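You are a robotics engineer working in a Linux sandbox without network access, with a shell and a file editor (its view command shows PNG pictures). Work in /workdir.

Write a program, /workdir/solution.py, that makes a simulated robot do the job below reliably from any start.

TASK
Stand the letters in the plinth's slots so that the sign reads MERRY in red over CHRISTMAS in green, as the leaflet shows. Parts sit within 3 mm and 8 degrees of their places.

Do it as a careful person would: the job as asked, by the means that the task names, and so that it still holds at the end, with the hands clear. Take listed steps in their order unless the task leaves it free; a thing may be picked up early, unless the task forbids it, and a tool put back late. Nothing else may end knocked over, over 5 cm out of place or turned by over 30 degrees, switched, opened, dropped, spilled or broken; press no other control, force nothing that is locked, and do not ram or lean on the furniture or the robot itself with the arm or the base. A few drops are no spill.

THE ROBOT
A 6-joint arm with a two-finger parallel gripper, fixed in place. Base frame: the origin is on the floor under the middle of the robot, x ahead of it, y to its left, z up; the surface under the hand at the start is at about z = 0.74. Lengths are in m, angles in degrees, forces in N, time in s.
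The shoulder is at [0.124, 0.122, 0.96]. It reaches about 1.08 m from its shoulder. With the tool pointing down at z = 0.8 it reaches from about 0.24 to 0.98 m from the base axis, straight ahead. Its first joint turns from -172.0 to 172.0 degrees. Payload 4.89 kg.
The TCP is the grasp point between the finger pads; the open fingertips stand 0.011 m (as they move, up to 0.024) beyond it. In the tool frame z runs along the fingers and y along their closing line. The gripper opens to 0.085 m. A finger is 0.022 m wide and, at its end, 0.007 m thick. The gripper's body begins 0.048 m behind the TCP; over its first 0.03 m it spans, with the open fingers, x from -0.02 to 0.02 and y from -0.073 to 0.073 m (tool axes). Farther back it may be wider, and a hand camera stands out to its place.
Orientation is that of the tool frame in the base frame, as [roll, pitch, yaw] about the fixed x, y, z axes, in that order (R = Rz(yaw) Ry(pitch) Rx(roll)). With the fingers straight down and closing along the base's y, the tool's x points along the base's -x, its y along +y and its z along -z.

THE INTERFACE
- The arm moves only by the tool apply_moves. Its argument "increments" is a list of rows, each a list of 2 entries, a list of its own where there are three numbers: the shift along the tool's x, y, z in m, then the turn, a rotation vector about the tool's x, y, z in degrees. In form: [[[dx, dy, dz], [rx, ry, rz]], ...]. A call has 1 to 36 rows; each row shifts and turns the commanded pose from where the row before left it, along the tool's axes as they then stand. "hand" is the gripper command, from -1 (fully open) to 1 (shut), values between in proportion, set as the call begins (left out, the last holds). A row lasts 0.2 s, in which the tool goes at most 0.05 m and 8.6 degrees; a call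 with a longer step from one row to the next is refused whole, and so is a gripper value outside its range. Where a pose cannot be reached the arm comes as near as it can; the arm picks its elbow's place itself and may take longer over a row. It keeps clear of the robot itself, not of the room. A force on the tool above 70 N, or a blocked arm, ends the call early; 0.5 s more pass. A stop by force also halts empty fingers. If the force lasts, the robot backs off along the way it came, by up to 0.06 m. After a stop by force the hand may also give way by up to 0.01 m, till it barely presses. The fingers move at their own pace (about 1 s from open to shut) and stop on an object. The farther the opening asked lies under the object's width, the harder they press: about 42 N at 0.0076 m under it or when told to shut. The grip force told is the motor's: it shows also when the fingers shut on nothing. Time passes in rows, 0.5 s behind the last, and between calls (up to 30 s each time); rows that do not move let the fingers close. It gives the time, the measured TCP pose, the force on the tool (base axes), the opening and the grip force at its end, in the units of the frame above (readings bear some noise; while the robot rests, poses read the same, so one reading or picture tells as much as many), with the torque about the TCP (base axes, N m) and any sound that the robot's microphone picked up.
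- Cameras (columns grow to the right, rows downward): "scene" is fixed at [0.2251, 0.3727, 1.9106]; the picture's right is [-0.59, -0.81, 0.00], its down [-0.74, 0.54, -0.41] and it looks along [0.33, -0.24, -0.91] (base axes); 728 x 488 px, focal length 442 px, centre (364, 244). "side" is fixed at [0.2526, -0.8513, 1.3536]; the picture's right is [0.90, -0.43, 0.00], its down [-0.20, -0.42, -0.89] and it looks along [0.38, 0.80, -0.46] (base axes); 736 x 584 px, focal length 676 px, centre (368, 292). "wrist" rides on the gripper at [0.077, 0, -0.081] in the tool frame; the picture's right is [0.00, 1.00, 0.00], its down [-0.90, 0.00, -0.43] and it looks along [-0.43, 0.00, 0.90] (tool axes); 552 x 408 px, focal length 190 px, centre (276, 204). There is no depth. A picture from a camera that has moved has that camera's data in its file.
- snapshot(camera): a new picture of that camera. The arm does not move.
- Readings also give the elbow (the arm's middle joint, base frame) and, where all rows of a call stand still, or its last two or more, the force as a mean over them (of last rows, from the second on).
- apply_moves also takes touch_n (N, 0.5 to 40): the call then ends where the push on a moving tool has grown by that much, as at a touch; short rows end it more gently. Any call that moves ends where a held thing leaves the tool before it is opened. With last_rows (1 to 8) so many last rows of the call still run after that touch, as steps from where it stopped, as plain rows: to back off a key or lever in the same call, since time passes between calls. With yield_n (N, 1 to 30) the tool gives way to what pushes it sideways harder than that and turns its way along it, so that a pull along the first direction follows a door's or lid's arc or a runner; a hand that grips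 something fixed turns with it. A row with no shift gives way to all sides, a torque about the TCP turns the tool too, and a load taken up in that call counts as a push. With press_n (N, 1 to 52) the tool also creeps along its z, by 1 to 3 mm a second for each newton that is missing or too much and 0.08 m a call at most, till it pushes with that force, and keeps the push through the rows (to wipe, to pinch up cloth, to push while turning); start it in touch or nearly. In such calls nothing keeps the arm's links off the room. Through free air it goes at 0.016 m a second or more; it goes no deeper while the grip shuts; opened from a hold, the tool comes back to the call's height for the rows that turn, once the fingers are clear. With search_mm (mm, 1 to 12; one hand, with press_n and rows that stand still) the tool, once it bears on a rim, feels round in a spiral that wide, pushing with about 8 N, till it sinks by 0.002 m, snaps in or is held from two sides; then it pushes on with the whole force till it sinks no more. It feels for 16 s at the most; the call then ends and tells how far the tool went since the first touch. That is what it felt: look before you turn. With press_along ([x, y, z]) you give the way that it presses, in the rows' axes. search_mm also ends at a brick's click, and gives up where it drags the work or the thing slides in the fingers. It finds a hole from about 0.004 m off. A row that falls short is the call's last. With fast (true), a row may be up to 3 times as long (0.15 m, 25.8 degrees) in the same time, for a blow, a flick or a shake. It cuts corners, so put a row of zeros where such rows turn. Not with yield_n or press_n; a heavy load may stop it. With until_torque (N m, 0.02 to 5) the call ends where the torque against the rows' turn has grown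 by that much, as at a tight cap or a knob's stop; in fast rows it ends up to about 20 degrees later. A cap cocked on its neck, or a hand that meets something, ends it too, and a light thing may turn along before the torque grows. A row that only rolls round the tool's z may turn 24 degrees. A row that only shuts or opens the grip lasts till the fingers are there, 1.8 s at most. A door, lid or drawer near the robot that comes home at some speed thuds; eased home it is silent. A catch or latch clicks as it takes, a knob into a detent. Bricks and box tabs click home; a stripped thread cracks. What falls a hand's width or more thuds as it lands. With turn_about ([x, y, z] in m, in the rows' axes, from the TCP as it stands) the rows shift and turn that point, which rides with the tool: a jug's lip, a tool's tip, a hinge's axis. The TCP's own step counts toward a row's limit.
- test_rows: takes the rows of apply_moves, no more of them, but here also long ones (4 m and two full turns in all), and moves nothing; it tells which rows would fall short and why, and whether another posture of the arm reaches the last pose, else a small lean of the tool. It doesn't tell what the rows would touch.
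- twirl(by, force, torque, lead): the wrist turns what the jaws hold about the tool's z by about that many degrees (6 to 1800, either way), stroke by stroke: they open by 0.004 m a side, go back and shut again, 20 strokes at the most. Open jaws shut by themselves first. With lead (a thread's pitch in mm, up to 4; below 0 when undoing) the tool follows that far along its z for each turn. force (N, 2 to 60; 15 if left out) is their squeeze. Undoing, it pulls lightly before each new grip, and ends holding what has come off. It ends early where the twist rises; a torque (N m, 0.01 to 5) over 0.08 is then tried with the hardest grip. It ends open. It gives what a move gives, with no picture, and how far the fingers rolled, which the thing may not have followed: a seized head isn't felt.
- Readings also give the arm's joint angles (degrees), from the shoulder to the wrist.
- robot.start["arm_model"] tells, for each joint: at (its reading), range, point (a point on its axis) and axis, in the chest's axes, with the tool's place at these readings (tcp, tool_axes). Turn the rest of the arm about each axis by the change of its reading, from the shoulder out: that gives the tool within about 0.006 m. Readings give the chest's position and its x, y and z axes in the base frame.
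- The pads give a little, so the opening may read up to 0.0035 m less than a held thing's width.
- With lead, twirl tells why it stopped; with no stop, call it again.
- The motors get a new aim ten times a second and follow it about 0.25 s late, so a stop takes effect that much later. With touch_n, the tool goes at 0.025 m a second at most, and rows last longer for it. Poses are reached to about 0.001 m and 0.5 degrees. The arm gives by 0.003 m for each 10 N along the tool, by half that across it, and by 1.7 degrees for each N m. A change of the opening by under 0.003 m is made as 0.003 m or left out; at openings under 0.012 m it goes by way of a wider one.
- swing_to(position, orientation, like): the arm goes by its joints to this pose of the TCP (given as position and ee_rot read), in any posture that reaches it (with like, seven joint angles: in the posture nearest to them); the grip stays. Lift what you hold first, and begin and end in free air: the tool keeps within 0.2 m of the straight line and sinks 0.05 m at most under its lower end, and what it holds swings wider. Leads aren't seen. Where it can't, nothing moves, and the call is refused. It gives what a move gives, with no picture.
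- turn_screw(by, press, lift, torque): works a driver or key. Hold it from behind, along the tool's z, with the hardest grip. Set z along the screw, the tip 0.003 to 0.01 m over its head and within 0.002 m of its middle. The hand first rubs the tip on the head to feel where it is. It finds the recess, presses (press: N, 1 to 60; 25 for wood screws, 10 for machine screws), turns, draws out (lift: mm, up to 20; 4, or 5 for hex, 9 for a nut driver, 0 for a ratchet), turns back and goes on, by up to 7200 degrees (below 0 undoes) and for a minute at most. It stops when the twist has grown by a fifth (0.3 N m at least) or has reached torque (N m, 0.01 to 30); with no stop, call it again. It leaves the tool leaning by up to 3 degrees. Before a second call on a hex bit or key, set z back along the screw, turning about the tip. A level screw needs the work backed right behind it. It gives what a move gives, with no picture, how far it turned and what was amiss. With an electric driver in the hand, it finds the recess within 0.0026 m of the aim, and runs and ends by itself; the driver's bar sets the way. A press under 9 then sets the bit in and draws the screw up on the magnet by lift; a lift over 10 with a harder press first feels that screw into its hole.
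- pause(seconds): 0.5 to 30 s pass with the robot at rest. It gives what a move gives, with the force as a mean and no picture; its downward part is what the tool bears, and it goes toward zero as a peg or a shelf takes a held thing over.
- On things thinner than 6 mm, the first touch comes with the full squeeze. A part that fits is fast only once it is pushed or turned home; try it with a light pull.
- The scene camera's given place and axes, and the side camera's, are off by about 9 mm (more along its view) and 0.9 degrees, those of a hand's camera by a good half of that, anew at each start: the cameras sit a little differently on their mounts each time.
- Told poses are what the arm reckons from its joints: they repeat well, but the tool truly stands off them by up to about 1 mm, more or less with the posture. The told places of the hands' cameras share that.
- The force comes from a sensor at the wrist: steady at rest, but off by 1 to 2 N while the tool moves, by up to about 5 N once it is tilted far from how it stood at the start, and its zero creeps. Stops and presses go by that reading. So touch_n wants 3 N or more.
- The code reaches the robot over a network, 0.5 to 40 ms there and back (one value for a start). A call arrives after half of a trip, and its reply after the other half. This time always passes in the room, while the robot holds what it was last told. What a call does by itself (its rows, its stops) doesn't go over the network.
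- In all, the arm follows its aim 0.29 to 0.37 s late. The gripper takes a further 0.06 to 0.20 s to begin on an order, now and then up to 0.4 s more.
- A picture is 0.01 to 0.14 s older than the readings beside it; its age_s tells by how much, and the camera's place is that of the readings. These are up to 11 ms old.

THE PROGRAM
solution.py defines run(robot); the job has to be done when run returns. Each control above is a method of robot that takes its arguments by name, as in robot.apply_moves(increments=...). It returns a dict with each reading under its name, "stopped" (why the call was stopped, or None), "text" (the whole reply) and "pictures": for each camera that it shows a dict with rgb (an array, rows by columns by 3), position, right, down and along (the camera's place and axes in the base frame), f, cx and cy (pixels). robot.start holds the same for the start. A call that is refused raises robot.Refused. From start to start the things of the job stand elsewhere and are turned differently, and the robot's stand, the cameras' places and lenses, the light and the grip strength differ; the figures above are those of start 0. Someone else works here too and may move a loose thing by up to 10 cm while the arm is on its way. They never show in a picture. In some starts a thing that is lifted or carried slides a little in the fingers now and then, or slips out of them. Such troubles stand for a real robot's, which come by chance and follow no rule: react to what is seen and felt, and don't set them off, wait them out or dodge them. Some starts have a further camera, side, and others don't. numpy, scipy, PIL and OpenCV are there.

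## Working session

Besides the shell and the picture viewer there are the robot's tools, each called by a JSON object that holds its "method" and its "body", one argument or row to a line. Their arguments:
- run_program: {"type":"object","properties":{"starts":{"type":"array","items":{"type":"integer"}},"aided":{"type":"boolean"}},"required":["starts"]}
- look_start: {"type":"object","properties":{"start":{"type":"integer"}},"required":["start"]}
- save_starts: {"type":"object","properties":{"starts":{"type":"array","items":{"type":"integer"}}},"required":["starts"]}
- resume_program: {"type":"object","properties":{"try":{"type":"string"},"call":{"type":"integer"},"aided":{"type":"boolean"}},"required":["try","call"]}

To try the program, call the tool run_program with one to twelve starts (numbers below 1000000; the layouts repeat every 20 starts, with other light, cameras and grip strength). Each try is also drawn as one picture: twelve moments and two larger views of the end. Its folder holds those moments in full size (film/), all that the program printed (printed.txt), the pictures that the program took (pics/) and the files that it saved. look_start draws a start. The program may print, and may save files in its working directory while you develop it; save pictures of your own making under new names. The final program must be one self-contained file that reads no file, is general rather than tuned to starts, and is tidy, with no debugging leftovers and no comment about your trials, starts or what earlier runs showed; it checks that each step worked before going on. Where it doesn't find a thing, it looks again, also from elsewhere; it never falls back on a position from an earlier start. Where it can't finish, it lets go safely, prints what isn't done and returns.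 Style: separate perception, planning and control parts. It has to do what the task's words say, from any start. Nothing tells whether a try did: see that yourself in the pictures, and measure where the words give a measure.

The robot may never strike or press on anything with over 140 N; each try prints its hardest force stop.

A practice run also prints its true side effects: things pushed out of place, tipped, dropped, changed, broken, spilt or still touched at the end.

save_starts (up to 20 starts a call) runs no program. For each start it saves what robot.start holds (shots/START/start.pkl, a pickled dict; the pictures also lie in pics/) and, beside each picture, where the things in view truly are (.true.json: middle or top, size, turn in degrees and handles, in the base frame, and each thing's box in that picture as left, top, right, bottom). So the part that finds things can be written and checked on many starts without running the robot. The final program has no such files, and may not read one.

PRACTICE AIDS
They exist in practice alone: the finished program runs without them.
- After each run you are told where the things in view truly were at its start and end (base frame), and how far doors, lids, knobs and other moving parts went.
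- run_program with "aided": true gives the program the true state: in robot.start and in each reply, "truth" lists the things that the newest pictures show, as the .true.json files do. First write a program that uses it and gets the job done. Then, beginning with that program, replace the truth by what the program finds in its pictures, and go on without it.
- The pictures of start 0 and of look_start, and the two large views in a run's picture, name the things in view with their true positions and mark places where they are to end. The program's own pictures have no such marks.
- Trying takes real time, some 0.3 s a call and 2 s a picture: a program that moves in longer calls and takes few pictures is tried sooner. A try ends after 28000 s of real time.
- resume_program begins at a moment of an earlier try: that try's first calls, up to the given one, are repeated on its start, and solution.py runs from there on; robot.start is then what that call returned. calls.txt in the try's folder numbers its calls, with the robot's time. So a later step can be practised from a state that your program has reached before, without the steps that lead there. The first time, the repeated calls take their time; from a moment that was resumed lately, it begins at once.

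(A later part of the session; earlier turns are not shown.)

```bash
cd /workdir; cat src/c_view.py
```

```text
# ======================================================================================
# Perception: pictures, the camera's calibration, the plinth and the leaflet
# ======================================================================================


def sample(image, pixels, outside=0.0):
    """The image's values at subpixel places of any shape (..., 2)."""
    flat = pixels.reshape(-1, 2).astype(np.float32)
    padded = np.zeros((len(flat) // 1024 + 1, 1024, 2), np.float32)
    padded.reshape(-1, 2)[:len(flat)] = flat
    values = cv2.remap(image, padded, None, cv2.INTER_LINEAR, borderMode=cv2.BORDER_CONSTANT, borderValue=outside)
    return values.reshape((-1,) + image.shape[2:])[:len(flat)].reshape(pixels.shape[:-1] + image.shape[2:])


def ramp(values, low, high):
    return np.clip((values - low) / (high - low), 0, 1)


def told_pose(picture):
    axes = np.stack([picture["right"], picture["down"], picture["along"]], 1)
    return make_pose(picture["position"], Rotation.from_matrix(axes).as_matrix())


class Lens:
    """What all pictures of the hand camera share: its optics, its mount and its colour cast."""

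    def __init__(self, picture, tool):
        self.f = picture["f"]
        self.centre = np.array([picture["cx"], picture["cy"]]) - 0.5
        self.size = picture["rgb"].shape[:2]
        self.matrix = np.array([[self.f, 0, self.centre[0]], [0, self.f, self.centre[1]], [0, 0, 1]])
        pixels = np.dstack([*np.indices(self.size)[::-1], np.ones(self.size)])
        self.rays = unit(pixels @ inverse(self.matrix).T).astype(np.float32)
        self.told_mount = inverse(tool) @ told_pose(picture)
        self.error = np.zeros(6)
        self.calibrated = False
        self.table_tint = self._common_tint([picture["rgb"]])
        self._masks = {}

    @staticmethod
    def _common_tint(pictures):
        """The most common greyish tint in the upper half of the pictures, which is the table's."""
        rgb = np.vstack([cv2.blur(p[:len(p) // 2], (5, 5))[::4, ::4].reshape(-1, 3) for p in pictures]).astype(float)
        rgb = rgb[(rgb.min(1) > 50) & (rgb.max(1) < 235)]
        tint = np.log(rgb[:, ::2] / rgb[:, 1:2])
        counts, red, blue = np.histogram2d(*tint.T, bins=100, range=[(-0.35, 0.35)] * 2)
        i, j = np.unravel_index(ndimage.gaussian_filter(counts, 1.5).argmax(), counts.shape)
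        near = np.abs(tint - [red[i], blue[j]]).max(1) < 0.03
        return np.insert(np.exp(np.median(tint[near], axis=0)), 1, 1.0).astype(np.float32)

    def adopt(self, error, views):
        self.error, self.calibrated, self._masks = error, True, {}
        self.table_tint = self._common_tint([view.rgb for view in views])
        for view in views:
            view.forget()

    @property
    def mount(self):
        return self.told_mount @ twist_pose(self.error)

    def pixels(self, points):
        """Where points given in the camera's frame show."""
        return points[..., :2] * (self.f / np.maximum(points[..., 2:], 1e-3)) + self.centre

    def past_hand(self, opening):
        """1 where the picture shows something other than the gripper, else 0."""
        hand = hand_at(opening)
        if hand not in self._masks:
            mask = np.ones(self.size, np.uint8)
            for prism in hand.prisms:
                outline = cv2.convexHull(np.round(self.pixels(to_local(self.mount, prism))).astype(np.int32))
                cv2.fillConvexPoly(mask, outline, 0)
            self._masks[hand] = cv2.erode(mask, np.ones((3, 3), np.uint8), iterations=1 if self.calibrated else 16)
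        return self._masks[hand]


class View:
    """One picture of the hand camera."""

    def __init__(self, lens, picture, opening):
        self.lens, self.rgb, self.opening = lens, picture["rgb"], opening
        self.told = told_pose(picture)
        self.tool = self.told @ inverse(lens.told_mount)

    def forget(self):
        for name in ("pose", "clear", "exposure", "paint", "wood"):
            self.__dict__.pop(name, None)

    @cached_property
    def pose(self):
        return self.told @ twist_pose(self.lens.error)

    @property
    def eye(self):
        return self.pose[:3, 3]

    def project(self, points):
        return self.lens.pixels(to_local(self.pose, points))

    @cached_property
    def clear(self):
        return self.lens.past_hand(self.opening)

    def shows(self, points, blockers=()):
        seen = sample(self.clear, self.project(points)) > 0
        for box in blockers:
            seen &= ~box.hides(self.eye, points)
        return seen

    def _balanced(self):
        return self.rgb.astype(np.float32) / self.lens.table_tint

    @cached_property
    def exposure(self):
        """The grey level of the table."""
        rgb = self._balanced()[::3, ::3][self.clear[::3, ::3] > 0]
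        grey = np.ptp(rgb, axis=1) < 0.07 * rgb[:, 1]
        return float(np.median(rgb[grey, 1] if grey.sum() > 200 else rgb[:, 1])) + 1.0

    @property
    def brightness(self):
        return self._balanced().mean(-1) / np.float32(self.exposure)

    @property
    def greyness(self):
        """How far each pixel has the table's tint, from 0 to 1."""
        r, g, b = cv2.split(cv2.GaussianBlur(self._balanced(), (0, 0), 0.6))
        level = (r + g + b) / 3 + 12
        return ramp(np.abs(r - b) / level, 0.17, 0.11) * ramp(np.abs(g - (r + b) / 2) / level, 0.08, 0.05)

    @cached_property
    def wood(self):
        """How far each pixel has the warm tint of wood, from 0 to 255."""
        r, g, b = cv2.split(self._balanced())
        warm = (r - b) / (r + 15)
        return (255 * ramp(warm, 0.07, 0.2) * ramp((g - b) / (np.abs(r - b) + 2), 0.12, 0.28)).astype(np.uint8)

    @cached_property
    def paint(self):
        """For each colour of paint, how far each pixel has it, from 0 to 255."""
        r, g, b = cv2.split(self._balanced())
        greenness = (g - (r + b) / 2) / ((r + g + b) / 3 + 12)
        red = ramp(-greenness, 0.06, 0.28)
        green = ramp(greenness - 0.08 * np.maximum(r - b, 0) / (r + 12), 0.04, 0.22) * ramp(g, 200, 160)
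        return {"red": (255 * red).astype(np.uint8), "green": (255 * green).astype(np.uint8)}


def search_on_table(views, images, points, weights, low, high, headings, table):
    """The pose on the table at which a pattern of weighted points gathers most from the images."""
    cell = 3 * MM
    rim = int(np.hypot(points[:, 0], points[:, 1]).max() / cell) + 2
    nx, ny = ((np.array(high) - low) / cell).astype(int)
    xs, ys = low[0] + np.arange(-rim, nx + rim) * cell, low[1] + np.arange(-rim, ny + rim) * cell
    layers = {}
    for height in np.unique(points[:, 2]):
        plane = grid(xs, ys, [table + height])
        total, count = 0.0, 0.3
        for view, image in zip(views, images):
            seen = view.shows(plane)
            total, count = total + seen * sample(image, view.project(plane)), count + seen
        layers[height] = (total / count).reshape(len(xs), len(ys)).astype(np.float32)
    best = (-np.inf, None)
    for yaw in headings:
        score = np.zeros((nx, ny), np.float32)
        offsets = np.round(points @ turn("z", yaw).T / cell).astype(int) + rim
        for (i, j, _), height, weight in zip(offsets, points[:, 2], weights):
            score += np.float32(weight) * layers[height][i:i + nx, j:j + ny]
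        i, j = np.unravel_index(score.argmax(), score.shape)
        if score[i, j] > best[0]:
            best = (float(score[i, j]), make_pose((xs[i + rim], ys[j + rim], table), turn("z", yaw)))
    return best


def find_plinth(views, empty, table, low=(0.42, -0.35), high=(0.92, 0.55)):
    """A rough pose of the plinth from its pale outline and its dark empty slots, or None."""
    pattern = []
    for slot in empty:
        x, y, z = slot.middle
        share = 1.0 / max(len(empty), 5)
        pattern += [(x, y + d, z, -share / 2) for d in (-0.004, 0.004)]
        pattern += [(x + dx, y + dy, z, share / 4) for dx, dy in ((0.015, 0), (-0.015, 0), (0, 0.023), (0, -0.023))]
    (x0, y0, _), (x1, y1, top) = PLINTH_BLOCKS[0]
    rim = [(x0, y, 1, 0) for y in steps(y0 + 0.02, y1 - 0.02, 0.04)]
    rim += [(x, y, 0, -np.sign(y)) for x in steps(x0 + 0.01, x1 - 0.01, 0.02) for y in (y0, y1)]
    pattern += [(x + s * dx * 0.007, y + s * dy * 0.007, top, s / len(rim)) for x, y, dx, dy in rim for s in (-1, 1)]
    pattern = np.array(pattern)
    images = [np.clip(view.brightness - 1, -0.5, 0.5) + view.wood * np.float32(0.3 / 255) for view in views]
    score, pose = search_on_table(views, images, pattern[:, :3], pattern[:, 3], low, high, steps(-40, 40, 1.5), table)
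    return pose if score > 0.25 else None


def find_leaflet(views, plinth):
    """The pose of the leaflet from the edges of its white board, or None."""
    pattern = []
    for y in steps(-0.19, 0.19, 0.025):
        pattern += [(0.006, y, 0.006, 1.0), (-0.008, y, 0.0, -1.0)]
    for z, side in itertools.product(steps(0.02, 0.14, 0.02), (-1, 1)):
        x = z * LEAFLET_RUN / LEAFLET_HEIGHT
        pattern += [(x, side * (LEAFLET_HALF - 0.006), z, 1.0), (x, side * (LEAFLET_HALF + 0.008), z, -1.0)]
    pattern = np.array(pattern)
    images = [np.clip(view.brightness, 0.8, 1.4) - view.wood * np.float32(0.3 / 255) for view in views]
    x, y, table = plinth[:3, 3]
    score, pose = search_on_table(views, images, pattern[:, :3], pattern[:, 3] * 2 / len(pattern),
                                  (x + 0.075, y - 0.2), (x + 0.3, y + 0.2), steps(-24, 24, 2), table)
    return pose if score > 0.08 else None


def slot_marks(view):
    """The middles of dark, slot-sized patches on bright wood."""
    red = view.rgb[..., 0].astype(np.float32)
    around = cv2.morphologyEx(red, cv2.MORPH_CLOSE, np.ones((23, 23)))
    dark = (red < 0.68 * around) & (around > 0.9 * view.exposure) & (view.clear > 0)
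    _, _, stats, middles = cv2.connectedComponentsWithStats(dark.astype(np.uint8))
    area = stats[:, 4]
    return middles[(area > 15) & (area < 900) & (area > 0.4 * stats[:, 2] * stats[:, 3])]


def plinth_edges(slots, outline):
    """Points on the rims of slots and on the plinth's upper edges, each with the way into the wood."""
    edges = []
    for slot, side in itertools.product(slots, (-1, 1)):
        x, y, z = slot.middle
        edges += [(x + side * SLOT_HALF[0], y + t * SLOT_HALF[1], z, side, 0, 0) for t in (-0.6, -0.2, 0.2, 0.6)]
        edges += [(x + t * SLOT_HALF[0], y + side * SLOT_HALF[1], z, 0, side, 0) for t in (-0.4, 0, 0.4)]
    if outline:
        (x0, y0, _), (x1, y1, z) = PLINTH_BLOCKS[0]
        edges += [(x0, y, z, 1, 0, 0) for y in steps(y0 + 0.01, y1 - 0.01, 0.01)]
        edges += [(x, y, z, 0, -np.sign(y), 0) for x in steps(x0 + 0.005, x1 - 0.005, 0.01) for y in (y0, y1)]
    edges = np.array(edges)
    return edges[:, :3], edges[:, 3:]


def measure_edges(view, points, inward, reach, blockers):
    """Finds, near where the points show, the step up to bright wood: which are found, where, and the normals."""
    at = view.project(points)
    along = unit(view.project(points + np.cross(UP, inward) * MM) - at)
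    normal = along[:, ::-1] * [1, -1]
    normal *= np.sign(dot(view.project(points + inward * MM) - at, normal))[:, None]
    offsets = np.arange(-reach - 2, reach + 2.01, 0.25)
    lines = at[:, None] + offsets[:, None] * normal[:, None]
    profile = sample(view.rgb[..., 0].astype(np.float32), lines)
    rise = np.maximum(profile[:, 4:] - profile[:, :-4], 0)
    peak = (rise * np.exp(-(offsets[2:-2] / (2 * reach)) ** 2))[:, 6:-6].argmax(1) + 6
    window = np.take_along_axis(rise, peak[:, None] + np.arange(-5, 6), 1)
    place = offsets[2:-2][peak] + (window ** 2 @ np.arange(-5, 6)) / ((window ** 2).sum(1) + 1e-6) * 0.25
    found = (window.max(1) > 0.1 * view.exposure) & (np.abs(place) < reach - 0.2)
    found &= view.shows(points + 2 * MM * UP, blockers) & (sample(view.clear, lines[:, [0, -1]]).min(1) > 0)
    for paint in view.paint.values():
        found &= sample(paint, lines[:, ::2]).max(1) < 128
    return found, at + place[:, None] * normal, normal


def moved_on_table(pose, change):
    """The pose after a shift along its axes and, last in the list, a turn about its z in radians."""
    shift = np.zeros(3)
    shift[:len(change) - 1] = change[:-1]
    return pose @ make_pose(shift, turn("z", np.degrees(change[-1])))


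def calibrate(lens, views, plinth):
    """Fits the camera's mount and the plinth's pose to the slots in all views; the pose, or None."""
    middles = np.array([slot.middle for slot in SLOTS])
    marks = [slot_marks(view) for view in views]

    def shown(view, state, points):
        world = to_world(moved_on_table(plinth, state[6:]), points)
        return lens.pixels(to_local(view.told @ twist_pose(state[:6]), world))

    def solve(misfit, state, scale):
        prior = np.r_[[1 / 0.01] * 3, [1 / 0.02] * 3, 0, 0, 1 / 0.01, 0] * 0.2
        return least_squares(lambda s: np.r_[misfit(s), s * prior], state, loss="cauchy", f_scale=scale, x_scale=0.01)

    state = np.r_[lens.error, np.zeros(4)]
    for radius in (16, 8, 3):
        pairs = []
        for view, found in zip(views, marks):
            if len(found):
                apart = np.linalg.norm(shown(view, state, middles)[:, None] - found, axis=2)
                near = (apart.min(1) < radius) & (apart.argmin(0)[apart.argmin(1)] == np.arange(len(middles)))
                if near.sum() >= 3:
                    pairs.append((view, middles[near], found[apart.argmin(1)[near]]))
        if len(pairs) < 5:
            return None
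        state = solve(lambda s: np.concatenate([(shown(v, s, p) - q).ravel() for v, p, q in pairs]), state, radius / 6).x

    points, inward = plinth_edges(SLOTS, outline=False)
    for _ in range(2):
        lens.adopt(state[:6], views)
        pose = moved_on_table(plinth, state[6:])
        seen = [(view, *measure_edges(view, to_world(pose, points), inward @ pose[:3, :3].T, 2.0, plinth_boxes(pose)))
                for view, _, _ in pairs]
        fit = solve(lambda s: np.concatenate([dot(shown(v, s, points[ok]) - at[ok], n[ok]) for v, ok, at, n in seen]),
                    state, 0.4)
        state = fit.x
    lens.adopt(state[:6], views)
    return moved_on_table(plinth, state[6:]) if len(fit.fun) > 300 and np.median(np.abs(fit.fun)) < 0.5 else None
```

```bash
cd /workdir; cat src/d1_letters.py src/d2_scene.py
```

```text
# ======================================================================================
# Perception: the letters
# ======================================================================================


class Patch:
    """Part of a picture, turned toward one place and scaled so that a letter there has a fixed size."""

    SIZE = 176
    CELL = 0.65 * MM
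    MIDDLE = (SIZE - 1) / 2

    def __init__(self, view, centre, colour, blockers=(), others=(), cloud=None):
        along = unit(centre - view.eye)
        right = unit(np.cross(view.pose[:3, 1], along))
        self.pose = make_pose(view.eye, np.stack([right, np.cross(along, right), along], 1))
        self.range = np.linalg.norm(centre - view.eye)
        self.f = self.range / self.CELL
        self.pixel = self.range / view.lens.f * (along @ view.pose[:3, 2]) ** 1.5
        self.weight = 1 / (self.pixel / MM + 0.3) ** 2
        to_patch = np.array([[self.f, 0, self.MIDDLE], [0, self.f, self.MIDDLE], [0, 0, 1]])
        warp = view.lens.matrix @ view.pose[:3, :3].T @ self.pose[:3, :3] @ inverse(to_patch)

        def cut(image):
            return cv2.warpPerspective(image, warp, (self.SIZE,) * 2, flags=cv2.INTER_LINEAR | cv2.WARP_INVERSE_MAP)

        self.paint, self.wood = cut(view.paint[colour]) / np.float32(255), cut(view.wood) / np.float32(255)
        hidden = (sum(cut(paint) for name, paint in view.paint.items() if name != colour) > 100).astype(np.uint8)
        coarse = grid(*[np.arange(1.5, self.SIZE, 4) - self.MIDDLE] * 2)[:, ::-1] * self.CELL
        coarse = to_world(self.pose, np.insert(coarse, 2, self.range, axis=1))
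        for box in blockers:
            hidden |= np.kron(box.hides(view.eye, coarse).reshape(self.SIZE // 4, -1), np.ones((4, 4), np.uint8))
        for other in others:
            ahead = to_local(self.pose, other.middle)
            if ahead[2] > 0.03 and np.abs(ahead[:2]).max() < 0.045 + ahead[2] * self.MIDDLE / self.f:
                labels = self.draw(other.shape, other.pose)
                if ahead[2] < self.range:
                    hidden |= labels > 0
                elif other.colour == colour:
                    hidden |= labels == PAINT
        if cloud is not None:
            at = np.round(self.project(cloud)).astype(int)
            at = at[((at >= 0) & (at < self.SIZE)).all(1)]
            dots = np.zeros_like(hidden)
            dots[at[:, 1], at[:, 0]] = 1
            hidden |= cv2.dilate(dots, np.ones((9, 9), np.uint8))
        rim = 2 * int(self.pixel / self.CELL) + 3
        hidden = cv2.dilate(hidden, np.ones((rim, rim), np.uint8))
        self.valid = ((cut(view.clear) > 0) & (hidden == 0)).astype(np.float32)

    def project(self, points):
        local = to_local(self.pose, points)
        return local[..., :2] * (self.f / np.maximum(local[..., 2:], 1e-3)) + self.MIDDLE

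    def draw(self, shape, pose):
        """The letter as it would show: WOOD, PAINT or 0 for each pixel."""
        labels = np.zeros((self.SIZE,) * 2, np.uint8)
        eye = to_local(pose, self.pose[:3, 3])
        parts = [([BASE_OUTLINE], WOOD), (shape.outlines, PAINT)]
        for outlines, label in parts if eye[2] > BAR_TOP else parts[::-1]:
            rims = [np.round(np.clip(self.project(to_world(pose, on_layers(o))), -999, 999) * 16).astype(np.int32)
                    .reshape(2, -1, 2) for o in outlines]
            cv2.fillPoly(labels, [rim[int(eye[1] > 0)] for rim in rims], label, shift=4)
            for front, back in rims:
                for quad in np.stack([front, back, np.roll(back, 1, 0), np.roll(front, 1, 0)], 1):
                    cv2.fillConvexPoly(labels, quad, label, shift=4)
        return labels

    def soften(self, mask):
        return cv2.GaussianBlur(mask.astype(np.float32), (0, 0), 0.6 * self.pixel / self.CELL)

    def contour_misfit(self, shape, pose, reach):
        """Points on the letter's contour, the outward direction at each, and how far out the pictured contour lies."""
        labels = self.draw(shape, pose)
        offsets = np.linspace(-1, 1, 13) * max(reach, 1.6 * self.pixel) / self.CELL
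        found = []
        for (points, along), label, seen in ((shape.paint_edges, PAINT, self.paint), (shape.wood_edges, WOOD, self.wood)):
            points = to_world(pose, points)
            at = self.project(points)
            normal = unit(self.project(points + along @ pose[:3, :3].T * MM) - at)[:, ::-1] * [1, -1]
            solid = (labels >= label).astype(np.float32)
            step = sample(solid, at - 1.6 * normal) - sample(solid, at + 1.6 * normal)
            on = np.abs(step) > 0.85
            points, at, normal = points[on], at[on], normal[on] * np.sign(step[on])[:, None]
            seen = seen if label == PAINT else np.maximum(seen, self.paint)
            lines = sample(np.dstack([seen, self.soften(solid), self.valid]), at[:, None] + offsets[:, None] * normal[:, None])
            good = (lines[..., 2].min(1) > 0.5) & (lines[:, -1, 0] < (0.98 if label == PAINT else 0.3))
            if label == WOOD:
                good &= (lines[:, 0, 0] > 0.7) & (sample(labels, at - 1.6 * normal) == WOOD)
            shift = (lines[..., 0] - lines[..., 1]).sum(1) * (offsets[1] - offsets[0]) * self.CELL
            found.append((points[good], normal[good] @ self.pose[:3, :2].T, shift[good], np.full(good.sum(), label)))
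        return [np.concatenate(part) for part in zip(*found)]

    def overlap(self, shape, pose):
        """The areas in which picture and letter agree and disagree."""
        labels = self.draw(shape, pose)
        paint, wood = self.soften(labels == PAINT), self.soften(labels == WOOD)
        near = self.valid * (cv2.blur((labels > 0).astype(np.float32), (41, 41)) > 0.01)
        wrong = np.maximum(np.abs(paint - self.paint) - 0.25, 0) / 0.75
        bare = np.maximum(wood - self.wood - self.paint - 0.25, 0) / 0.75
        return (near * np.minimum(paint, self.paint)).sum(), (near * (wrong + 0.5 * bare)).sum()


WOOD, PAINT = 1, 2


def patches_of(views, centre, colour, count, blockers=(), others=(), cloud=None):
    """Patches from the views that show the place best and from different sides."""
    around = centre + grid(*[(-0.015, 0.015)] * 3)
    rays = np.array([view.eye - centre for view in views])
    worth = np.array([view.shows(around, blockers).mean() for view in views]) ** 2 / (dot(rays, rays) + 0.01)
    worth[np.linalg.norm(rays, axis=1) > 0.65] = 0
    patches = []
    while len(patches) < count and worth.max() > 0.3:
        best = worth.argmax()
        patches.append(Patch(views[best], centre, colour, blockers, others, cloud))
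        worth *= 1 - 0.6 * ramp(unit(rays) @ unit(rays[best]), 0.85, 1.0)
        worth[best] = 0
    return patches


def robust_solve(rows, values, weights, scale):
    """Damped least squares that distrusts misfits beyond the scale."""
    change = np.zeros(rows.shape[1])
    for _ in range(4):
        trust = weights / (1 + ((values - rows @ change) / scale) ** 2)
        change = np.linalg.solve((rows.T * trust) @ rows + 0.5 * np.eye(len(change)), (rows.T * trust) @ values)
    return change


def fit_pose(patches, shape, pose, freedom=np.eye(6), reaches=(5, 4, 3, 2, 1.5)):
    """Draws the pose onto the pictured contours. The rows of freedom are the shifts and turns that it may make."""
    lever = np.r_[1, 1, 1, [1 / 0.03] * 3]
    for reach in np.array(reaches) * MM:
        middle = to_world(pose, LETTER_MIDDLE)
        rows, shifts, weights = [], [], []
        for patch in patches:
            points, normals, shift, labels = patch.contour_misfit(shape, pose, reach)
            swell = [(labels == label) * patch.pixel / MM for label in (WOOD, PAINT)]
            rows.append(np.column_stack([np.hstack([normals, np.cross(points - middle, normals)]) * lever @ freedom.T, *swell]))
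            shifts.append(shift)
            weights.append(patch.weight * np.where(labels == PAINT, 1.0, 0.5))
        change = robust_solve(np.vstack(rows), np.concatenate(shifts), np.concatenate(weights), 0.4 * reach)
        twist = change[:-2] @ freedom * lever
        pose = make_pose(middle) @ twist_pose(twist) @ make_pose(-middle) @ pose
    return pose


def agreement(patches, shape, pose):
    """How well the letter at this pose explains the pictures, from 0 to 1."""
    right, wrong = sum(patch.weight * np.array(patch.overlap(shape, pose)) for patch in patches)
    return right / (right + wrong + 30)


def at_rest(shape, pose):
    """The pose made exactly upright or flat if it nearly is, and the freedom that is then left to it."""
    for axis in (pose[:3, 2], pose[:3, 1], -pose[:3, 1]):
        if axis[2] > np.cos(np.radians(3.5)):
            middle = to_world(pose, LETTER_MIDDLE)
            level = twist_pose(np.r_[0, 0, 0, np.cross(axis, UP)])
            return make_pose(middle) @ level @ make_pose(-middle) @ pose, np.eye(6)[[0, 1, 2, 5]]
    return pose, np.eye(6)


def settle_pose(patches, shape, pose):
    """The best fit near a pose, and its agreement."""
    pose, freedom = at_rest(shape, fit_pose(patches, shape, pose, reaches=(4, 3, 2, 2)))
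    pose = fit_pose(patches, shape, pose, freedom, (1.5, 1.5))
    return agreement(patches, shape, pose), pose


class Volume:
    """A grid over part of the table, into which pictures are cast."""

    def __init__(self, low, high, heights, cell):
        self.low, self.cell, self.heights = np.array(low[:2], float), cell, np.array(heights)
        self.size = tuple(np.ceil((np.array(high[:2]) - self.low) / cell).astype(int))

    def points(self, cells):
        return np.column_stack([self.low + cells[:, 1:] * self.cell, self.heights[cells[:, 0]]])

    def cast(self, view, images, blockers):
        """The values that the images have at each cell, weighted by nearness; zero where the cell is hidden."""
        rays = view.lens.rays @ view.pose[:3, :3].T.astype(np.float32)
        drop = np.maximum(-rays[..., 2], 1e-3)
        reach = (view.eye[2] - self.heights[0]) / drop
        weight = view.clear * (reach < 0.75) * np.minimum(0.33 / reach, 1) ** 2
        layers = (np.dstack(images) * weight[..., None]).astype(np.float32)
        hit = np.full(drop.shape, -1, np.float32)
        for box in blockers:
            hit = np.maximum(hit, box.entry_height(view.eye, rays))
        camera = view.lens.matrix @ inverse(view.pose)[:3]
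        for height in self.heights:
            warp = camera @ [[0, self.cell, self.low[0]], [self.cell, 0, self.low[1]], [0, 0, height], [0, 0, 1]]
            yield cv2.warpPerspective(cv2.copyTo(layers, (hit < height).view(np.uint8)), warp, self.size[::-1],
                                      flags=cv2.INTER_LINEAR | cv2.WARP_INVERSE_MAP)

    def gather(self, views, images_of, blockers):
        total = None
        for view in views:
            images = images_of(view)
            if total is None:
                total = np.zeros((len(self.heights), *self.size, len(images)), np.float32)
            for layer, cast in zip(total, self.cast(view, images, blockers)):
                layer += cast
        return total


def paint_clouds(views, low, high, table, blockers):
    """For each colour, the points that have it in nearly all views."""
    def images_of(view):
        red, green = (view.paint[colour] / np.float32(255) for colour in ("red", "green"))
        return [red, 1 - green, green, 1 - red]

    volume = Volume(low, high, table + np.arange(2 * MM, 0.15, 3 * MM), 3 * MM)
    total = volume.gather(views, images_of, blockers)
    return {colour: volume.points(np.argwhere(total[..., k] > 0.75 * total[..., k + 1] + 0.25))
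            for colour, k in (("red", 0), ("green", 2))}


def lumps(cloud):
    """The cloud's connected parts."""
    if not len(cloud):
        return []
    cells = tuple(np.round((cloud - cloud.min(0)) / (3 * MM)).astype(int).T)
    filled = np.zeros([c.max() + 1 for c in cells], bool)
    filled[cells] = True
    labels = ndimage.label(filled, np.ones((3, 3, 3)))[0][cells]
    return [cloud[labels == k] for k in np.flatnonzero(np.bincount(labels) >= 50)]


def rough_poses(lump, shape, table):
    """The few resting poses in which the letter fills most of the lump."""
    low = lump.min(0) - 0.06
    filled = np.zeros(np.ceil((lump.max(0) + 0.06 - low) / (3 * MM)).astype(int), np.float32)
    filled[tuple(np.round((lump - low) / (3 * MM)).astype(int).T)] = 1
    filled = ndimage.gaussian_filter(filled, 0.9)
    spread = np.maximum(np.ptp(lump, axis=0) / 2 - 0.022, 3 * MM)
    places = lump.mean(0) + grid(*[steps(-s, s, max(3 * MM, s / 4)) for s in spread])
    core = shape.core[::3] - shape.core.mean(0)
    found = []
    for k, rest in enumerate(shape.rests):
        rotations = turn("z", np.arange(0, 360, 12.0)[:, None]) @ rest
        cells = np.round((places[:, None, None] - low + core @ rotations.transpose(0, 2, 1)) / (3 * MM)).astype(int)
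        score = filled[cells[..., 0], cells[..., 1], cells[..., 2]].mean(-1)
        lowest = ((shape.skin - shape.core.mean(0)) @ rest[2]).min()
        score -= 20 * np.maximum(table - 3 * MM - places[:, 2:] - lowest, 0) + 0.03 * (k > 0)
        best = score.max(0)
        for j in np.flatnonzero((best >= np.roll(best, 1)) & (best >= np.roll(best, -1))):
            place = places[score[:, j].argmax()] - rotations[j] @ shape.core.mean(0)
            found.append((best[j], make_pose(place, rotations[j])))
    return sorted(found, key=lambda item: -item[0])


def readings_of(lump, colour, chars, patches, table):
    """For each of these letters, the pose that explains the lump best, with its agreement."""
    readings = {}
    for char in chars:
        shape = shape_of(char)
        rough = [pose for _, pose in rough_poses(lump, shape, table)[:10]]
        rough.sort(key=lambda pose: -agreement(patches[:4], shape, pose))
        fits = [fit_pose(patches[:4], shape, pose, reaches=(5, 4, 3)) for pose in rough[:3]]
        readings[char] = max(((agreement(patches, shape, pose), pose) for pose in fits), key=lambda item: item[0])
    best = max(score for score, _ in readings.values())
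    for char, (score, pose) in readings.items():
        if score > best - 0.15:
            readings[char] = settle_pose(patches, shape_of(char), pose)
    return readings


def find_letters(views, clouds, wanted, known, table, blockers):
    """Finds as many as it can of the wanted letters (colour, char) in the clouds, apart from the known ones."""
    found = []
    for colour, cloud in clouds.items():
        chars = [char for paint, char in wanted if paint == colour]
        others = cloud
        for letter in known:
            others = others[letter.distance(others) > 5 * MM]
        queue = [lump for lump in lumps(others) if len(lump) < 4000]
        table_of = []
        while queue and chars:
            lump = queue.pop()
            centre = lump.mean(0)
            apart = others[((others < lump.min(0) - 4 * MM) | (others > lump.max(0) + 4 * MM)).any(1)]
            patches = patches_of(views, centre, colour, 8, blockers, known, apart[::1 + len(apart) // 20000])
            if len(patches) < 2:
                continue
            readings = readings_of(lump, colour, set(chars), patches, table)
            char = max(readings, key=lambda c: readings[c][0])
            if readings[char][0] > LEAST_AGREEMENT:
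                table_of.append(readings)
                queue += lumps(lump[Letter(colour, char, readings[char][1]).distance(lump) > 7 * MM])
        if table_of:
            scores = np.array([[readings[char][0] for char in chars] for readings in table_of])
            fair = (scores > LEAST_AGREEMENT) & (scores > scores.max(1, keepdims=True) - 0.1)
            for i, j in zip(*linear_sum_assignment(-scores * fair)):
                if fair[i, j]:
                    found.append(Letter(colour, chars[j], table_of[i][chars[j]][1]))
            DEBUG.append((colour, table_of))
    return found


LEAST_AGREEMENT = 0.5
DEBUG = []


def track_plinth(views, plinth, letters, reaches=(3.0, 2.0)):
    """Draws the plinth's pose onto its edges and the letters in it; None if the pictures don't show it near there."""
    seated = [letter for letter in letters if letter.slot]
    points, inward = plinth_edges([slot for slot in SLOTS if slot not in [letter.slot for letter in seated]], True)
    patches = [(letter, patch) for letter in seated for patch in patches_of(
        views, letter.middle, letter.colour, 2, plinth_boxes(plinth), [other for other in letters if other is not letter])]
    for reach in reaches:
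        world, way = to_world(plinth, points), inward @ plinth[:3, :3].T
        parts, expected = [], 0
        for view in views:
            found, at, normal = measure_edges(view, world, way, reach, plinth_boxes(plinth))
            gain = dot(view.project(world + way * MM) - view.project(world), normal)
            shift = dot(at - view.project(world), normal) / np.maximum(gain, 0.01) * MM
            parts.append([part[found & (gain > 0.4)] for part in (world, way, shift, np.minimum(gain, 1.5) ** 2)])
            expected += (view.shows(world + 2 * MM * UP, plinth_boxes(plinth)) & (gain > 0.4)).sum()
        found = sum(len(part[0]) for part in parts)
        for letter, patch in patches:
            at, normal, shift, labels = patch.contour_misfit(letter.shape, letter.slot.seat(plinth), reach * MM)
            parts.append([part[labels == PAINT] for part in (at, normal, shift, np.full(len(at), 0.1 * patch.weight))])
        at, normal, shift, weights = (np.concatenate(part) for part in zip(*parts))
        arm, normal = to_local(plinth, at), normal @ plinth[:3, :3]
        rows = np.column_stack([normal[:, :2], np.cross(arm, normal)[:, 2] / 0.1])
        change = robust_solve(rows, shift, weights, 0.3 * reach * MM)
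        plinth = moved_on_table(plinth, change * [1, 1, 1 / 0.1])
    fitting = np.abs(shift - rows @ change)[:found] < 1.2 * MM
    return plinth if fitting.sum() > max(20, 0.35 * expected) else None


# ======================================================================================
# Perception: the scene as a whole
# ======================================================================================


class Clutter:
    """The height of the other things on the table, and where the table is bare."""

    CELL = 2.5 * MM
    LEVELS = np.array([22, 45, 70, 95, 120, 150]) * MM

    def __init__(self, low, high, table):
        self.table = table
        self.volume = Volume(low, high, [table + HOLDER_HEIGHT - MM], self.CELL)
        self.corners = np.array([[*low[:2], table], [*high[:2], table + self.LEVELS[-1]]])
        self.places = self.volume.points(grid([0], *map(range, self.volume.size)).astype(int))
        self.height = np.zeros(self.volume.size, np.float32)
        self.bare = np.zeros(self.volume.size, bool)
        self._fields = []

    def _pixels(self, points):
        return (points[..., :2] - self.volume.low)[..., ::-1] / self.CELL

    def _spread(self, mask):
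        """The distance of each cell from the mask."""
        return np.minimum(cv2.distanceTransform((~mask).view(np.uint8), cv2.DIST_L2, 5), 400) * np.float32(self.CELL)

    def _thick(self, mask, radius):
        """The parts of the mask that a disc of that radius fits into."""
        return mask & (self._spread(self._spread(~mask) > radius) < 1.5 * radius)

    def _straight(self, mask, length):
        """The parts of the mask that lie on straight lines of that length."""
        half, wide = int(length / self.CELL / 2), cv2.dilate(mask.view(np.uint8), np.ones((2, 2), np.uint8))
        lines = np.zeros_like(wide)
        for angle in np.radians(np.arange(0, 180, 5)):
            end = np.round(half * np.array([np.cos(angle), np.sin(angle)])).astype(int)
            kernel = cv2.line(np.zeros((2 * half + 1,) * 2, np.uint8), tuple(half - end), tuple(half + end), 1)
            lines |= cv2.morphologyEx(wide, cv2.MORPH_OPEN, kernel)
        return mask & (self._spread(lines > 0) < 0.015)

    def update(self, views, low, high, blockers, letters, heaps):
        """Maps the holders, the tray's rim and the heaps (a cloud of points) between low and high anew."""
        def images_of(view):
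            vote = 1 - np.maximum(*view.paint.values()) / np.float32(255)
            light = view.brightness
            ridge = ramp(light / (cv2.morphologyEx(light, cv2.MORPH_OPEN, np.ones((9, 9))) + 0.01), 1.05, 1.18)
            return [view.greyness * ramp(light, 0.2, 0.3) * vote, ridge * vote, vote]

        grey, ridge, votes = np.moveaxis(self.volume.gather(views, images_of, blockers)[0], -1, 0)
        seen = votes > 0.6
        low_things = self._thick(seen & (grey < 0.12 * votes), 0.02)
        low_things |= self._straight(seen & (ridge > 0.4 * votes) & (grey > 0.5 * votes), 0.09)
        for letter in letters:
            if letter.corners[:, 2].min() < self.table + 4 * MM:
                low_things &= letter.distance(self.places).reshape(seen.shape) > 2.5 * MM
        height = low_things * self.LEVELS[0]
        cells = np.clip(np.round(self._pixels(heaps)).astype(int), 0, np.array(height.shape[::-1]) - 1)
        np.maximum.at(height, (cells[:, 1], cells[:, 0]), heaps[:, 2] - self.table)
        inside = ((self.places[:, :2] > low[:2]) & (self.places[:, :2] < high[:2])).all(1).reshape(seen.shape)
        self.height[inside] = height[inside]
        self.bare[inside] = ~self._thick(~seen | (grey < 0.8 * votes), 0.014)[inside]
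        self._fields = [self._spread(self.height > below + 1e-4) for below in np.r_[0, self.LEVELS[:-1]]]

    def distance(self, points):
        pixels, height = self._pixels(points), points[..., 2] - self.table
        return np.min([np.hypot(np.maximum(sample(field, pixels, 1.0) - self.CELL / 2, 0), np.maximum(height - level, 0))
                       for field, level in zip(self._fields, self.LEVELS)], axis=0)

    def room(self, points):
        """How far the table is bare around each point."""
        return sample(self._spread(~self.bare | (self.height > 0)), self._pixels(points))


class Scene:
    """What is known of the table and of the things on it."""

    def __init__(self):
        self.table = TABLE_GUESS
        self.plinth = None
        self.leaflet = None
        self.wall = None
        self.letters = []
        self.clutter = None

    def place_plinth(self, pose):
        self.plinth, self.table = pose, pose[2, 3]
        for letter in self.letters:
            if letter.slot:
                letter.pose = letter.slot.seat(pose)

    def place_leaflet(self, pose):
        """Notes the leaflet's pose. The wall begins right behind the place where its foot is first seen."""
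        self.leaflet = pose
        self.wall = self.wall or leaflet_boxes(pose)[1].corners[:, 0].max() + 0.01

    def others(self, letter):
        return [other for other in self.letters if other is not letter]

    @property
    def empty_slots(self):
        return [slot for slot in SLOTS if all(letter.slot != slot for letter in self.letters)]

    @property
    def missing(self):
        """The letters (colour, char) whose place isn't known."""
        return list((Counter(INVENTORY) - Counter((letter.colour, letter.char) for letter in self.letters)).elements())

    @property
    def front_lane(self):
        """An x at which the hand can cross the table well in front of the leaflet."""
        return 0.55 if self.plinth is None else self.plinth[0, 3] - 0.1

    @property
    def blockers(self):
        """The boxes of the plinth and the leaflet."""
        boxes = [] if self.plinth is None else plinth_boxes(self.plinth)
        return boxes + ([] if self.leaflet is None else leaflet_boxes(self.leaflet))

    @property
    def fixtures(self):
        """The wall, the mantel shelf on it and the leaflet's stand; until they are seen, all that is behind the plinth."""
        if self.leaflet is None:
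            return [Box.between(np.eye(4), (self.front_lane + 0.2, -2, 0), (3, 2, 3))]
        return [Box.between(np.eye(4), (self.wall, -2, 0), (3, 2, 3)),
                Box.between(np.eye(4), (self.wall - 0.32, -2, self.table + 0.6), (3, 2, 3)),
                Box.between(self.leaflet, (0.09, -LEAFLET_HALF, 0), (LEAFLET_DEPTH, LEAFLET_HALF, 0.15))]

    @property
    def things(self):
        return self.blockers + self.fixtures + self.letters + ([] if self.clutter is None else [self.clutter])


def gaps_to(things, points, radii, limit):
    """The gap between each ball and the nearest of the things, up to the limit."""
    shape, radii = points.shape[:-1], np.broadcast_to(radii, points.shape[:-1]).reshape(-1)
    points = points.reshape(-1, 3)
    gaps = np.full(len(points), limit)
    if not len(points):
        return gaps.reshape(shape)
    low, high = points.T - (radii + limit), points.T + (radii + limit)
    lowest, highest = low.min(1), high.max(1)
    for thing in things:
        corners = thing.corners
        a, b = corners.min(0), corners.max(0)
        if (lowest < b).all() and (highest > a).all():
            near = np.flatnonzero((low[2] < b[2]) & (high[0] > a[0]) & (low[0] < b[0])
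                                  & (high[1] > a[1]) & (low[1] < b[1]) & (high[2] > a[2]))
            if len(near):
                gaps[near] = np.minimum(gaps[near], thing.distance(points[near]) - radii[near])
    return gaps.reshape(shape)
```

```bash
cd /workdir; cat src/e_plan.py src/g_arm.py
```

```text
# ======================================================================================
# Planning: reach, clearance, routes and viewpoints
# ======================================================================================


class Kinematics:
    """Closed-form inverse kinematics of the elbow-up posture, sized from the arm model."""

    JOINTS = [0, 1, 3, 4, 5, 6]

    def __init__(self, start):
        model = start["arm_model"]
        point = np.array(model["point"])[self.JOINTS] + start["chest position"]
        axis = np.array(model["axis"])[self.JOINTS]
        tcp = np.array(model["tcp"]) + start["chest position"]

        def apart(a, b, along):
            return np.linalg.norm(np.cross(a - b, along))

        self.base = np.array([point[0, 0], point[0, 1], point[1, 2]])
        self.upper = apart(point[2], point[1], axis[1])
        self.fore = apart(point[3], point[2], axis[1])
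        self.hand = abs((tcp - point[4]) @ axis[5])
        centre = tcp - self.hand * axis[5]
        self.offset = (centre - self.base) @ axis[1]
        self.wrist = apart(centre, point[3], axis[1])
        self.limits = np.array(model["range"])[self.JOINTS]
        self.limits[2, 0] = 10.0
        self.limits[4] = [25.0, 155.0]

    def solve(self, poses):
        """Joint angles in degrees for poses of shape (..., 4, 4); NaN where out of reach."""
        x, z = poses[..., :3, 0], poses[..., :3, 2]
        centre = poses[..., :3, 3] - self.hand * z - self.base
        with np.errstate(invalid="ignore"):
            q1 = np.arctan2(centre[..., 1], centre[..., 0]) - np.arcsin(
                self.offset / np.hypot(centre[..., 0], centre[..., 1]))
            out = np.stack([np.cos(q1), np.sin(q1), 0 * q1], -1)
            q5 = np.arccos(dot(z, np.cross(UP, out)))
            pitch = np.arctan2(-dot(z, out), -z[..., 2])
            link = np.cos(pitch)[..., None] * out - np.sin(pitch)[..., None] * UP
            q6 = np.arctan2(-dot(x, np.cross(z, link)), -dot(x, link))
            joint = centre - self.wrist * link
            r, h = dot(joint, out), joint[..., 2]
            q3 = np.arccos((r * r + h * h - self.upper ** 2 - self.fore ** 2) / (2 * self.upper * self.fore))
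        q2 = np.arctan2(r, h) - np.arctan2(self.fore * np.sin(q3), self.upper + self.fore * np.cos(q3))
        return np.degrees(np.stack([q1, q2, q3, q2 + q3 - pitch, q5, q6], -1))

    def slack(self, poses):
        """The degrees of room to the nearest joint limit at each pose; below zero where out of reach."""
        q = self.solve(poses)
        return np.nan_to_num(np.minimum(q - self.limits[:, 0], self.limits[:, 1] - q).min(-1), nan=-90.0)

    def reaches(self, poses, slack=3.0):
        return self.slack(poses) > slack

    def wrist_balls(self, poses):
        """The middles of balls of radius WRIST_RADIUS that cover the wrist and the forearm's end."""
        q = np.radians(np.nan_to_num(self.solve(poses)))[..., None, :]
        out = np.cos(q[..., 0]) * [1, 0, 0] + np.sin(q[..., 0]) * [0, 1, 0]
        side = np.cross(UP, out)
        bend, pitch = q[..., 1] + q[..., 2], q[..., 1] + q[..., 2] - q[..., 3]
        link = np.cos(pitch) * out - np.sin(pitch) * UP
        forearm = np.sin(bend) * out + np.cos(bend) * UP
        z = poses[..., :3, 2]
        centre = poses[..., :3, 3] - self.hand * z
        joint = centre - self.wrist * link
        end = joint - (self.offset - 0.007) * side
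        return np.stack([centre, centre - 0.02 * z, (centre + joint) / 2, joint, joint - 0.02 * link,
                         (joint + end) / 2, end, end - 0.07 * forearm, end - 0.14 * forearm], -2)


WRIST_RADIUS = 0.052


class Planner:
    """Finds poses and routes that are in reach and clear of what the scene holds."""

    def __init__(self, kinematics, scene):
        self.kinematics, self.scene = kinematics, scene

    def clearance(self, poses, opening, held=None, things=None, limit=0.03):
        """How far the hand, and the points that it holds (tool frame), stay from the things, up to the limit.

        The things are those of the scene and the table, unless others are given.
        """
        hand = hand_at(opening)
        centres, radii = hand.centres, hand.radii
        if held is not None:
            centres, radii = np.vstack([centres, held]), np.r_[radii, np.zeros(len(held))]
        wrist = self.kinematics.wrist_balls(poses)
        points = np.concatenate([to_world(poses, centres), wrist], -2)
        radii = np.r_[radii, np.full(wrist.shape[-2], WRIST_RADIUS)]
        gaps = gaps_to(self.scene.things if things is None else things, points, radii, limit)
        if things is None:
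            gaps = np.minimum(gaps, points[..., 2] - radii - self.scene.table)
        return gaps.min(-1)

    def line(self, start, goal, step=0.012, step_angle=4.0):
        """Poses along a straight line, turning the way that the wrist allows; None if out of reach."""
        def split(pose):
            z = pose[:3, 2]
            lean = unit(np.cross(-UP, z)) * np.arccos(np.clip(-z[2], -1, 1))
            return lean, heading(Rotation.from_rotvec(-lean).as_matrix() @ pose[:3, :3] @ TOOL_DOWN)

        (lean0, yaw0), (lean1, yaw1) = split(start), split(goal)
        short = (yaw1 - yaw0 + 180) % 360 - 180
        for yaw in (short, short - np.copysign(360, short)):
            turning = abs(yaw) + np.degrees(np.linalg.norm(lean1 - lean0))
            count = int(np.ceil(max(distance_between(start, goal) / step, turning / step_angle, 1)))
            t = np.linspace(0, 1, count + 1)[:, None]
            rotations = Rotation.from_rotvec(lean0 + t * (lean1 - lean0)).as_matrix() @ turn("z", yaw0 + t * yaw)
            poses = make_pose(start[:3, 3] + t * (goal[:3, 3] - start[:3, 3]), rotations @ TOOL_DOWN)
            slack = np.where(t[:, 0] < 0.5, 0.0, 1.5)
            if (self.kinematics.reaches(poses, slack).all()
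                    and np.abs(np.diff(self.kinematics.solve(poses), axis=0)).max() < 40):
                return poses
        return None

    def _raised(self, pose, height, upright):
        """A pose above this one, drawn in toward the robot as far as reach demands."""
        rotation = turn("z", heading(pose[:3, :3] @ TOOL_DOWN)) @ TOOL_DOWN if upright else pose[:3, :3]
        inward = unit((self.kinematics.base - pose[:3, 3]) * [1, 1, 0])
        place = pose[:3, 3] + max(height - pose[2, 3], 0) * UP
        options = make_pose(place + steps(0, 0.3, 0.02)[:, None] * inward, rotation)
        return options[self.kinematics.reaches(options, 6.0).argmax()]

    def _detours(self, start, goal):
        yield []
        heights = self.scene.table + np.array([0.13, 0.17, 0.21, 0.25])
        for upright, height in itertools.product((False, True), heights):
            up, over = self._raised(start, height, upright), self._raised(goal, height, upright)
            yield from ([up], [over], [up, over])
        front = self.scene.front_lane
        for upright, height in itertools.product((False, True), heights[1:]):
            up, over = self._raised(start, height, upright), self._raised(goal, height, upright)
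            up_front, over_front = (shifted(p, (min(front - p[0, 3], 0), 0, 0)) for p in (up, over))
            yield from ([up, up_front, over_front, over], [up_front, over_front])
        random = np.random.default_rng(0)
        for _ in range(150):
            ends = [self._raised(p, random.choice(heights), random.random() < 0.3) for p in (start, goal)]
            yield [shifted(p, random.normal(0, 0.05, 3) * [1, 1, 0.5]) @ make_pose(rotation=turn("z", random.normal(0, 40)))
                   for p in ends]

    def route(self, start, goal, opening, held=None, margin=0.018):
        """Waypoints from start to goal, or None. Only near its ends may a route pass closer than the margin."""
        ends = self.clearance(np.stack([start, goal]), opening, held)
        for via in self._detours(start, goal):
            stops = [start, *via, goal]
            legs = [self.line(a, b) for a, b in zip(stops, stops[1:])]
            if any(leg is None for leg in legs):
                continue
            poses = np.concatenate(legs)
            needed = np.minimum.reduce([
                gap - 1.5 * MM + 0.15 * distance_between(poses, end) for gap, end in zip(ends, (start, goal))])
            needed = np.minimum(needed, margin)
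            if all((self.clearance(poses[k::4], opening, held) >= needed[k::4]).all()
                   for k in range(min(4, len(poses)))):
                return stops[1:]
        return None

    def usable(self, poses, opening, margin):
        """Those of the poses that are well in reach and clear of things."""
        poses = poses[self.kinematics.reaches(poses, 8.0)]
        free = [self.clearance(poses[i:i + 300], opening) >= margin for i in range(0, len(poses), 300)]
        return poses[np.concatenate(free)] if free else poses

    def sight(self, lens, poses, targets, opening, border, blocked=True):
        """For each tool pose and target: whether the camera shows it, and the vector from it to the camera."""
        cameras = poses @ lens.mount
        local = to_world(inverse(cameras), targets)
        room = cv2.distanceTransform(np.pad(lens.past_hand(opening), 1), cv2.DIST_L2, 3)[1:-1, 1:-1]
        seen = (local[..., 2] > 0.03) & (sample(room, lens.pixels(local)) * local[..., 2] / lens.f > border)
        for camera, row in zip(cameras, seen) if blocked else ():
            for box in self.scene.blockers:
                row &= ~box.hides(camera[:3, 3], targets)
        return seen, cameras[:, None, :3, 3] - targets

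    def survey(self, lens, targets, count, start, known=()):
        """Up to count tool poses that show the targets from above and from all sides, in a short tour."""
        low, high = targets.min(0) - 0.16, targets.max(0) + 0.16
        pitch = np.clip(np.sqrt(np.prod((high - low)[:2]) / 130), 0.04, 0.1)
        places = grid(steps(max(low[0], 0.36), high[0], pitch), steps(low[1], high[1], pitch), [self.scene.table + 0.21])
        rotations = np.array([turn("z", yaw) @ TOOL_DOWN @ turn("y", tilt)
                              for yaw in range(-135, 181, 45) for tilt in (-25, 0, 20)])
        poses = self.usable(make_pose(places[:, None], rotations).reshape(-1, 4, 4), 0.0, 0.025)
        poses = np.concatenate([np.reshape(known, (-1, 4, 4)), poses])
        seen, rays = self.sight(lens, poses, targets, 0.0, 0.02)
        distance = np.linalg.norm(rays, axis=-1)
        steep = rays[..., 2] / distance
        sector = np.where(steep > 0.93, 6, (np.arctan2(rays[..., 1], rays[..., 0]) / np.pi * 3 % 6).astype(int) % 6)
        worth = seen * (steep > 0.45) * np.minimum(1, 0.27 / distance) ** 2
        covered, index, chosen = np.zeros((len(targets), 7)), np.arange(len(targets)), []
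        for k in range(min(len(known) + count, len(poses))):
            need = 1 / (0.5 + covered.sum(1))
            best = k if k < len(known) else (np.maximum(worth - covered[index, sector], 0) @ need).argmax()
            covered[index, sector[best]] = np.maximum(covered[index, sector[best]], worth[best])
            if best >= len(known) and best not in chosen:
                chosen.append(best)
        return self.tour(poses[chosen], start)

    def close_views(self, lens, letter, count, start):
        """Up to count tool poses that show the letter's faces from near by and from different sides."""
        places = letter.middle * [1, 1, 0] + grid(*[np.arange(-0.2, 0.21, 0.04)] * 2,
                                                  self.scene.table + np.array([0.125, 0.16, 0.2]))
        rotations = np.array([turn("z", yaw) @ TOOL_DOWN @ turn("y", tilt)
                              for yaw in range(-150, 181, 30) for tilt in (-45, -25, 0, 25)])
        poses = make_pose(places[:, None], rotations).reshape(-1, 4, 4)
        poses = poses[self.kinematics.reaches(poses, 8.0)]
        seen, rays = self.sight(lens, poses, letter.corners, 0.0, 0.012, blocked=False)
        poses, rays = poses[seen.all(1)], rays[seen.all(1)].mean(1)
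        distance, rays = np.linalg.norm(rays, axis=1), unit(rays)
        worth = (0.25 + np.abs(rays @ letter.pose[:3, 1]) ** 2) * np.minimum(0.17 / distance, 1) ** 1.5 * (rays[:, 2] > 0.4)
        things = [thing for thing in self.scene.things if thing is not letter]
        chosen = [start]
        for _ in range(count):
            order = np.argsort(-worth / (1 + self.effort(chosen[-1], poses) / 60))
            for part in np.array_split(order, len(order) // 60 + 1):
                lines = letter.middle + rays[part, None] * steps(0.025, 0.15, 0.01)[:, None]
                good = (self.clearance(poses[part], 0.0) > 0.02) & (gaps_to(things, lines, 0.0, 0.02).min(1) > 0.012)
                if good.any():
                    best = part[good.argmax()]
                    chosen.append(poses[best])
                    worth *= 1 - 0.9 * ramp(rays @ rays[best], 0.5, 0.95)
                    break
        return chosen[1:]

    def effort(self, start, poses):
        """Roughly the rows that it takes to get to each pose."""
        roll = np.abs(self.kinematics.solve(poses)[..., 5] - self.kinematics.solve(start)[..., 5])
        return np.maximum(distance_between(poses, start) / 0.045, np.nan_to_num(roll, nan=180.0) / 8)

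    def tour(self, poses, start):
        left, order = list(poses), [start]
        while left:
            order.append(left.pop(self.effort(order[-1], np.array(left)).argmin()))
        return order[1:]


# ======================================================================================
# Control
# ======================================================================================


class Arm:
    """Moves the tool through poses of the base frame and takes pictures."""

    STILL = [[0.0, 0.0, 0.0], [0.0, 0.0, 0.0]]
    MAX_ROWS = 36

    def __init__(self, robot, planner):
        self.robot, self.planner = robot, planner
        self.reply = robot.start
        self.aim = self.pose
        self.lens = Lens(robot.start["pictures"]["wrist"], self.pose)

    @property
    def pose(self):
        return make_pose(self.reply["position"], turn("xyz", self.reply["ee_rot"]))

    @property
    def opening(self):
        return self.reply["gripper_width"]

    def _call(self, rows, **options):
        """Runs the rows; False if they were stopped. The aim is then drawn toward the measured pose."""
        self.reply = self.robot.apply_moves(increments=rows, **options)
        off = Rotation.from_matrix(self.aim[:3, :3].T @ self.pose[:3, :3]).as_rotvec()
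        share = 1.0 if np.linalg.norm(off) > np.radians(1.5) else 0.25
        self.aim = make_pose(self.pose[:3, 3], self.aim[:3, :3] @ Rotation.from_rotvec(share * off).as_matrix())
        return not self.reply["stopped"]

    def follow(self, stops, step=0.045, rest=1, **options):
        """Goes along straight lines through the stops; False if it was stopped or a line is out of reach."""
        poses = [self.aim]
        for stop in stops:
            leg = self.planner.line(poses[-1], stop, step, 8.0)
            if leg is None:
                return False
            poses += list(leg[1:])
        poses += poses[-1:] * rest
        for first in range(1, len(poses), self.MAX_ROWS):
            part = poses[first - 1:first + self.MAX_ROWS]
            changes = [inverse(a) @ b for a, b in zip(part, part[1:])]
            self.aim = part[-1]
            if not self._call([[c[:3, 3].tolist(), Rotation.from_matrix(c[:3, :3]).as_rotvec(degrees=True).tolist()]
                               for c in changes], **options):
                return False
        return True

    def settle(self, goal, tolerance=0.4 * MM):
        """Corrects the small error that is left after a move."""
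        for _ in range(4):
            if distance_between(self.pose, goal) < tolerance or not self.follow([goal]):
                break

    def set_opening(self, opening):
        """Drives the fingers to the opening and waits for them."""
        command = float(np.clip(1 - 2 * opening / Hand.MAX_OPENING, -1, 1))
        self._call([self.STILL] * 2, hand=command)
        for _ in range(3):
            before = self.opening
            if abs(before - opening) < 1.5 * MM:
                break
            self._call([self.STILL])
            if abs(self.opening - before) < 0.3 * MM:
                break

    def look(self):
        return View(self.lens, self.robot.snapshot(camera="wrist")["pictures"]["wrist"], self.opening)
```

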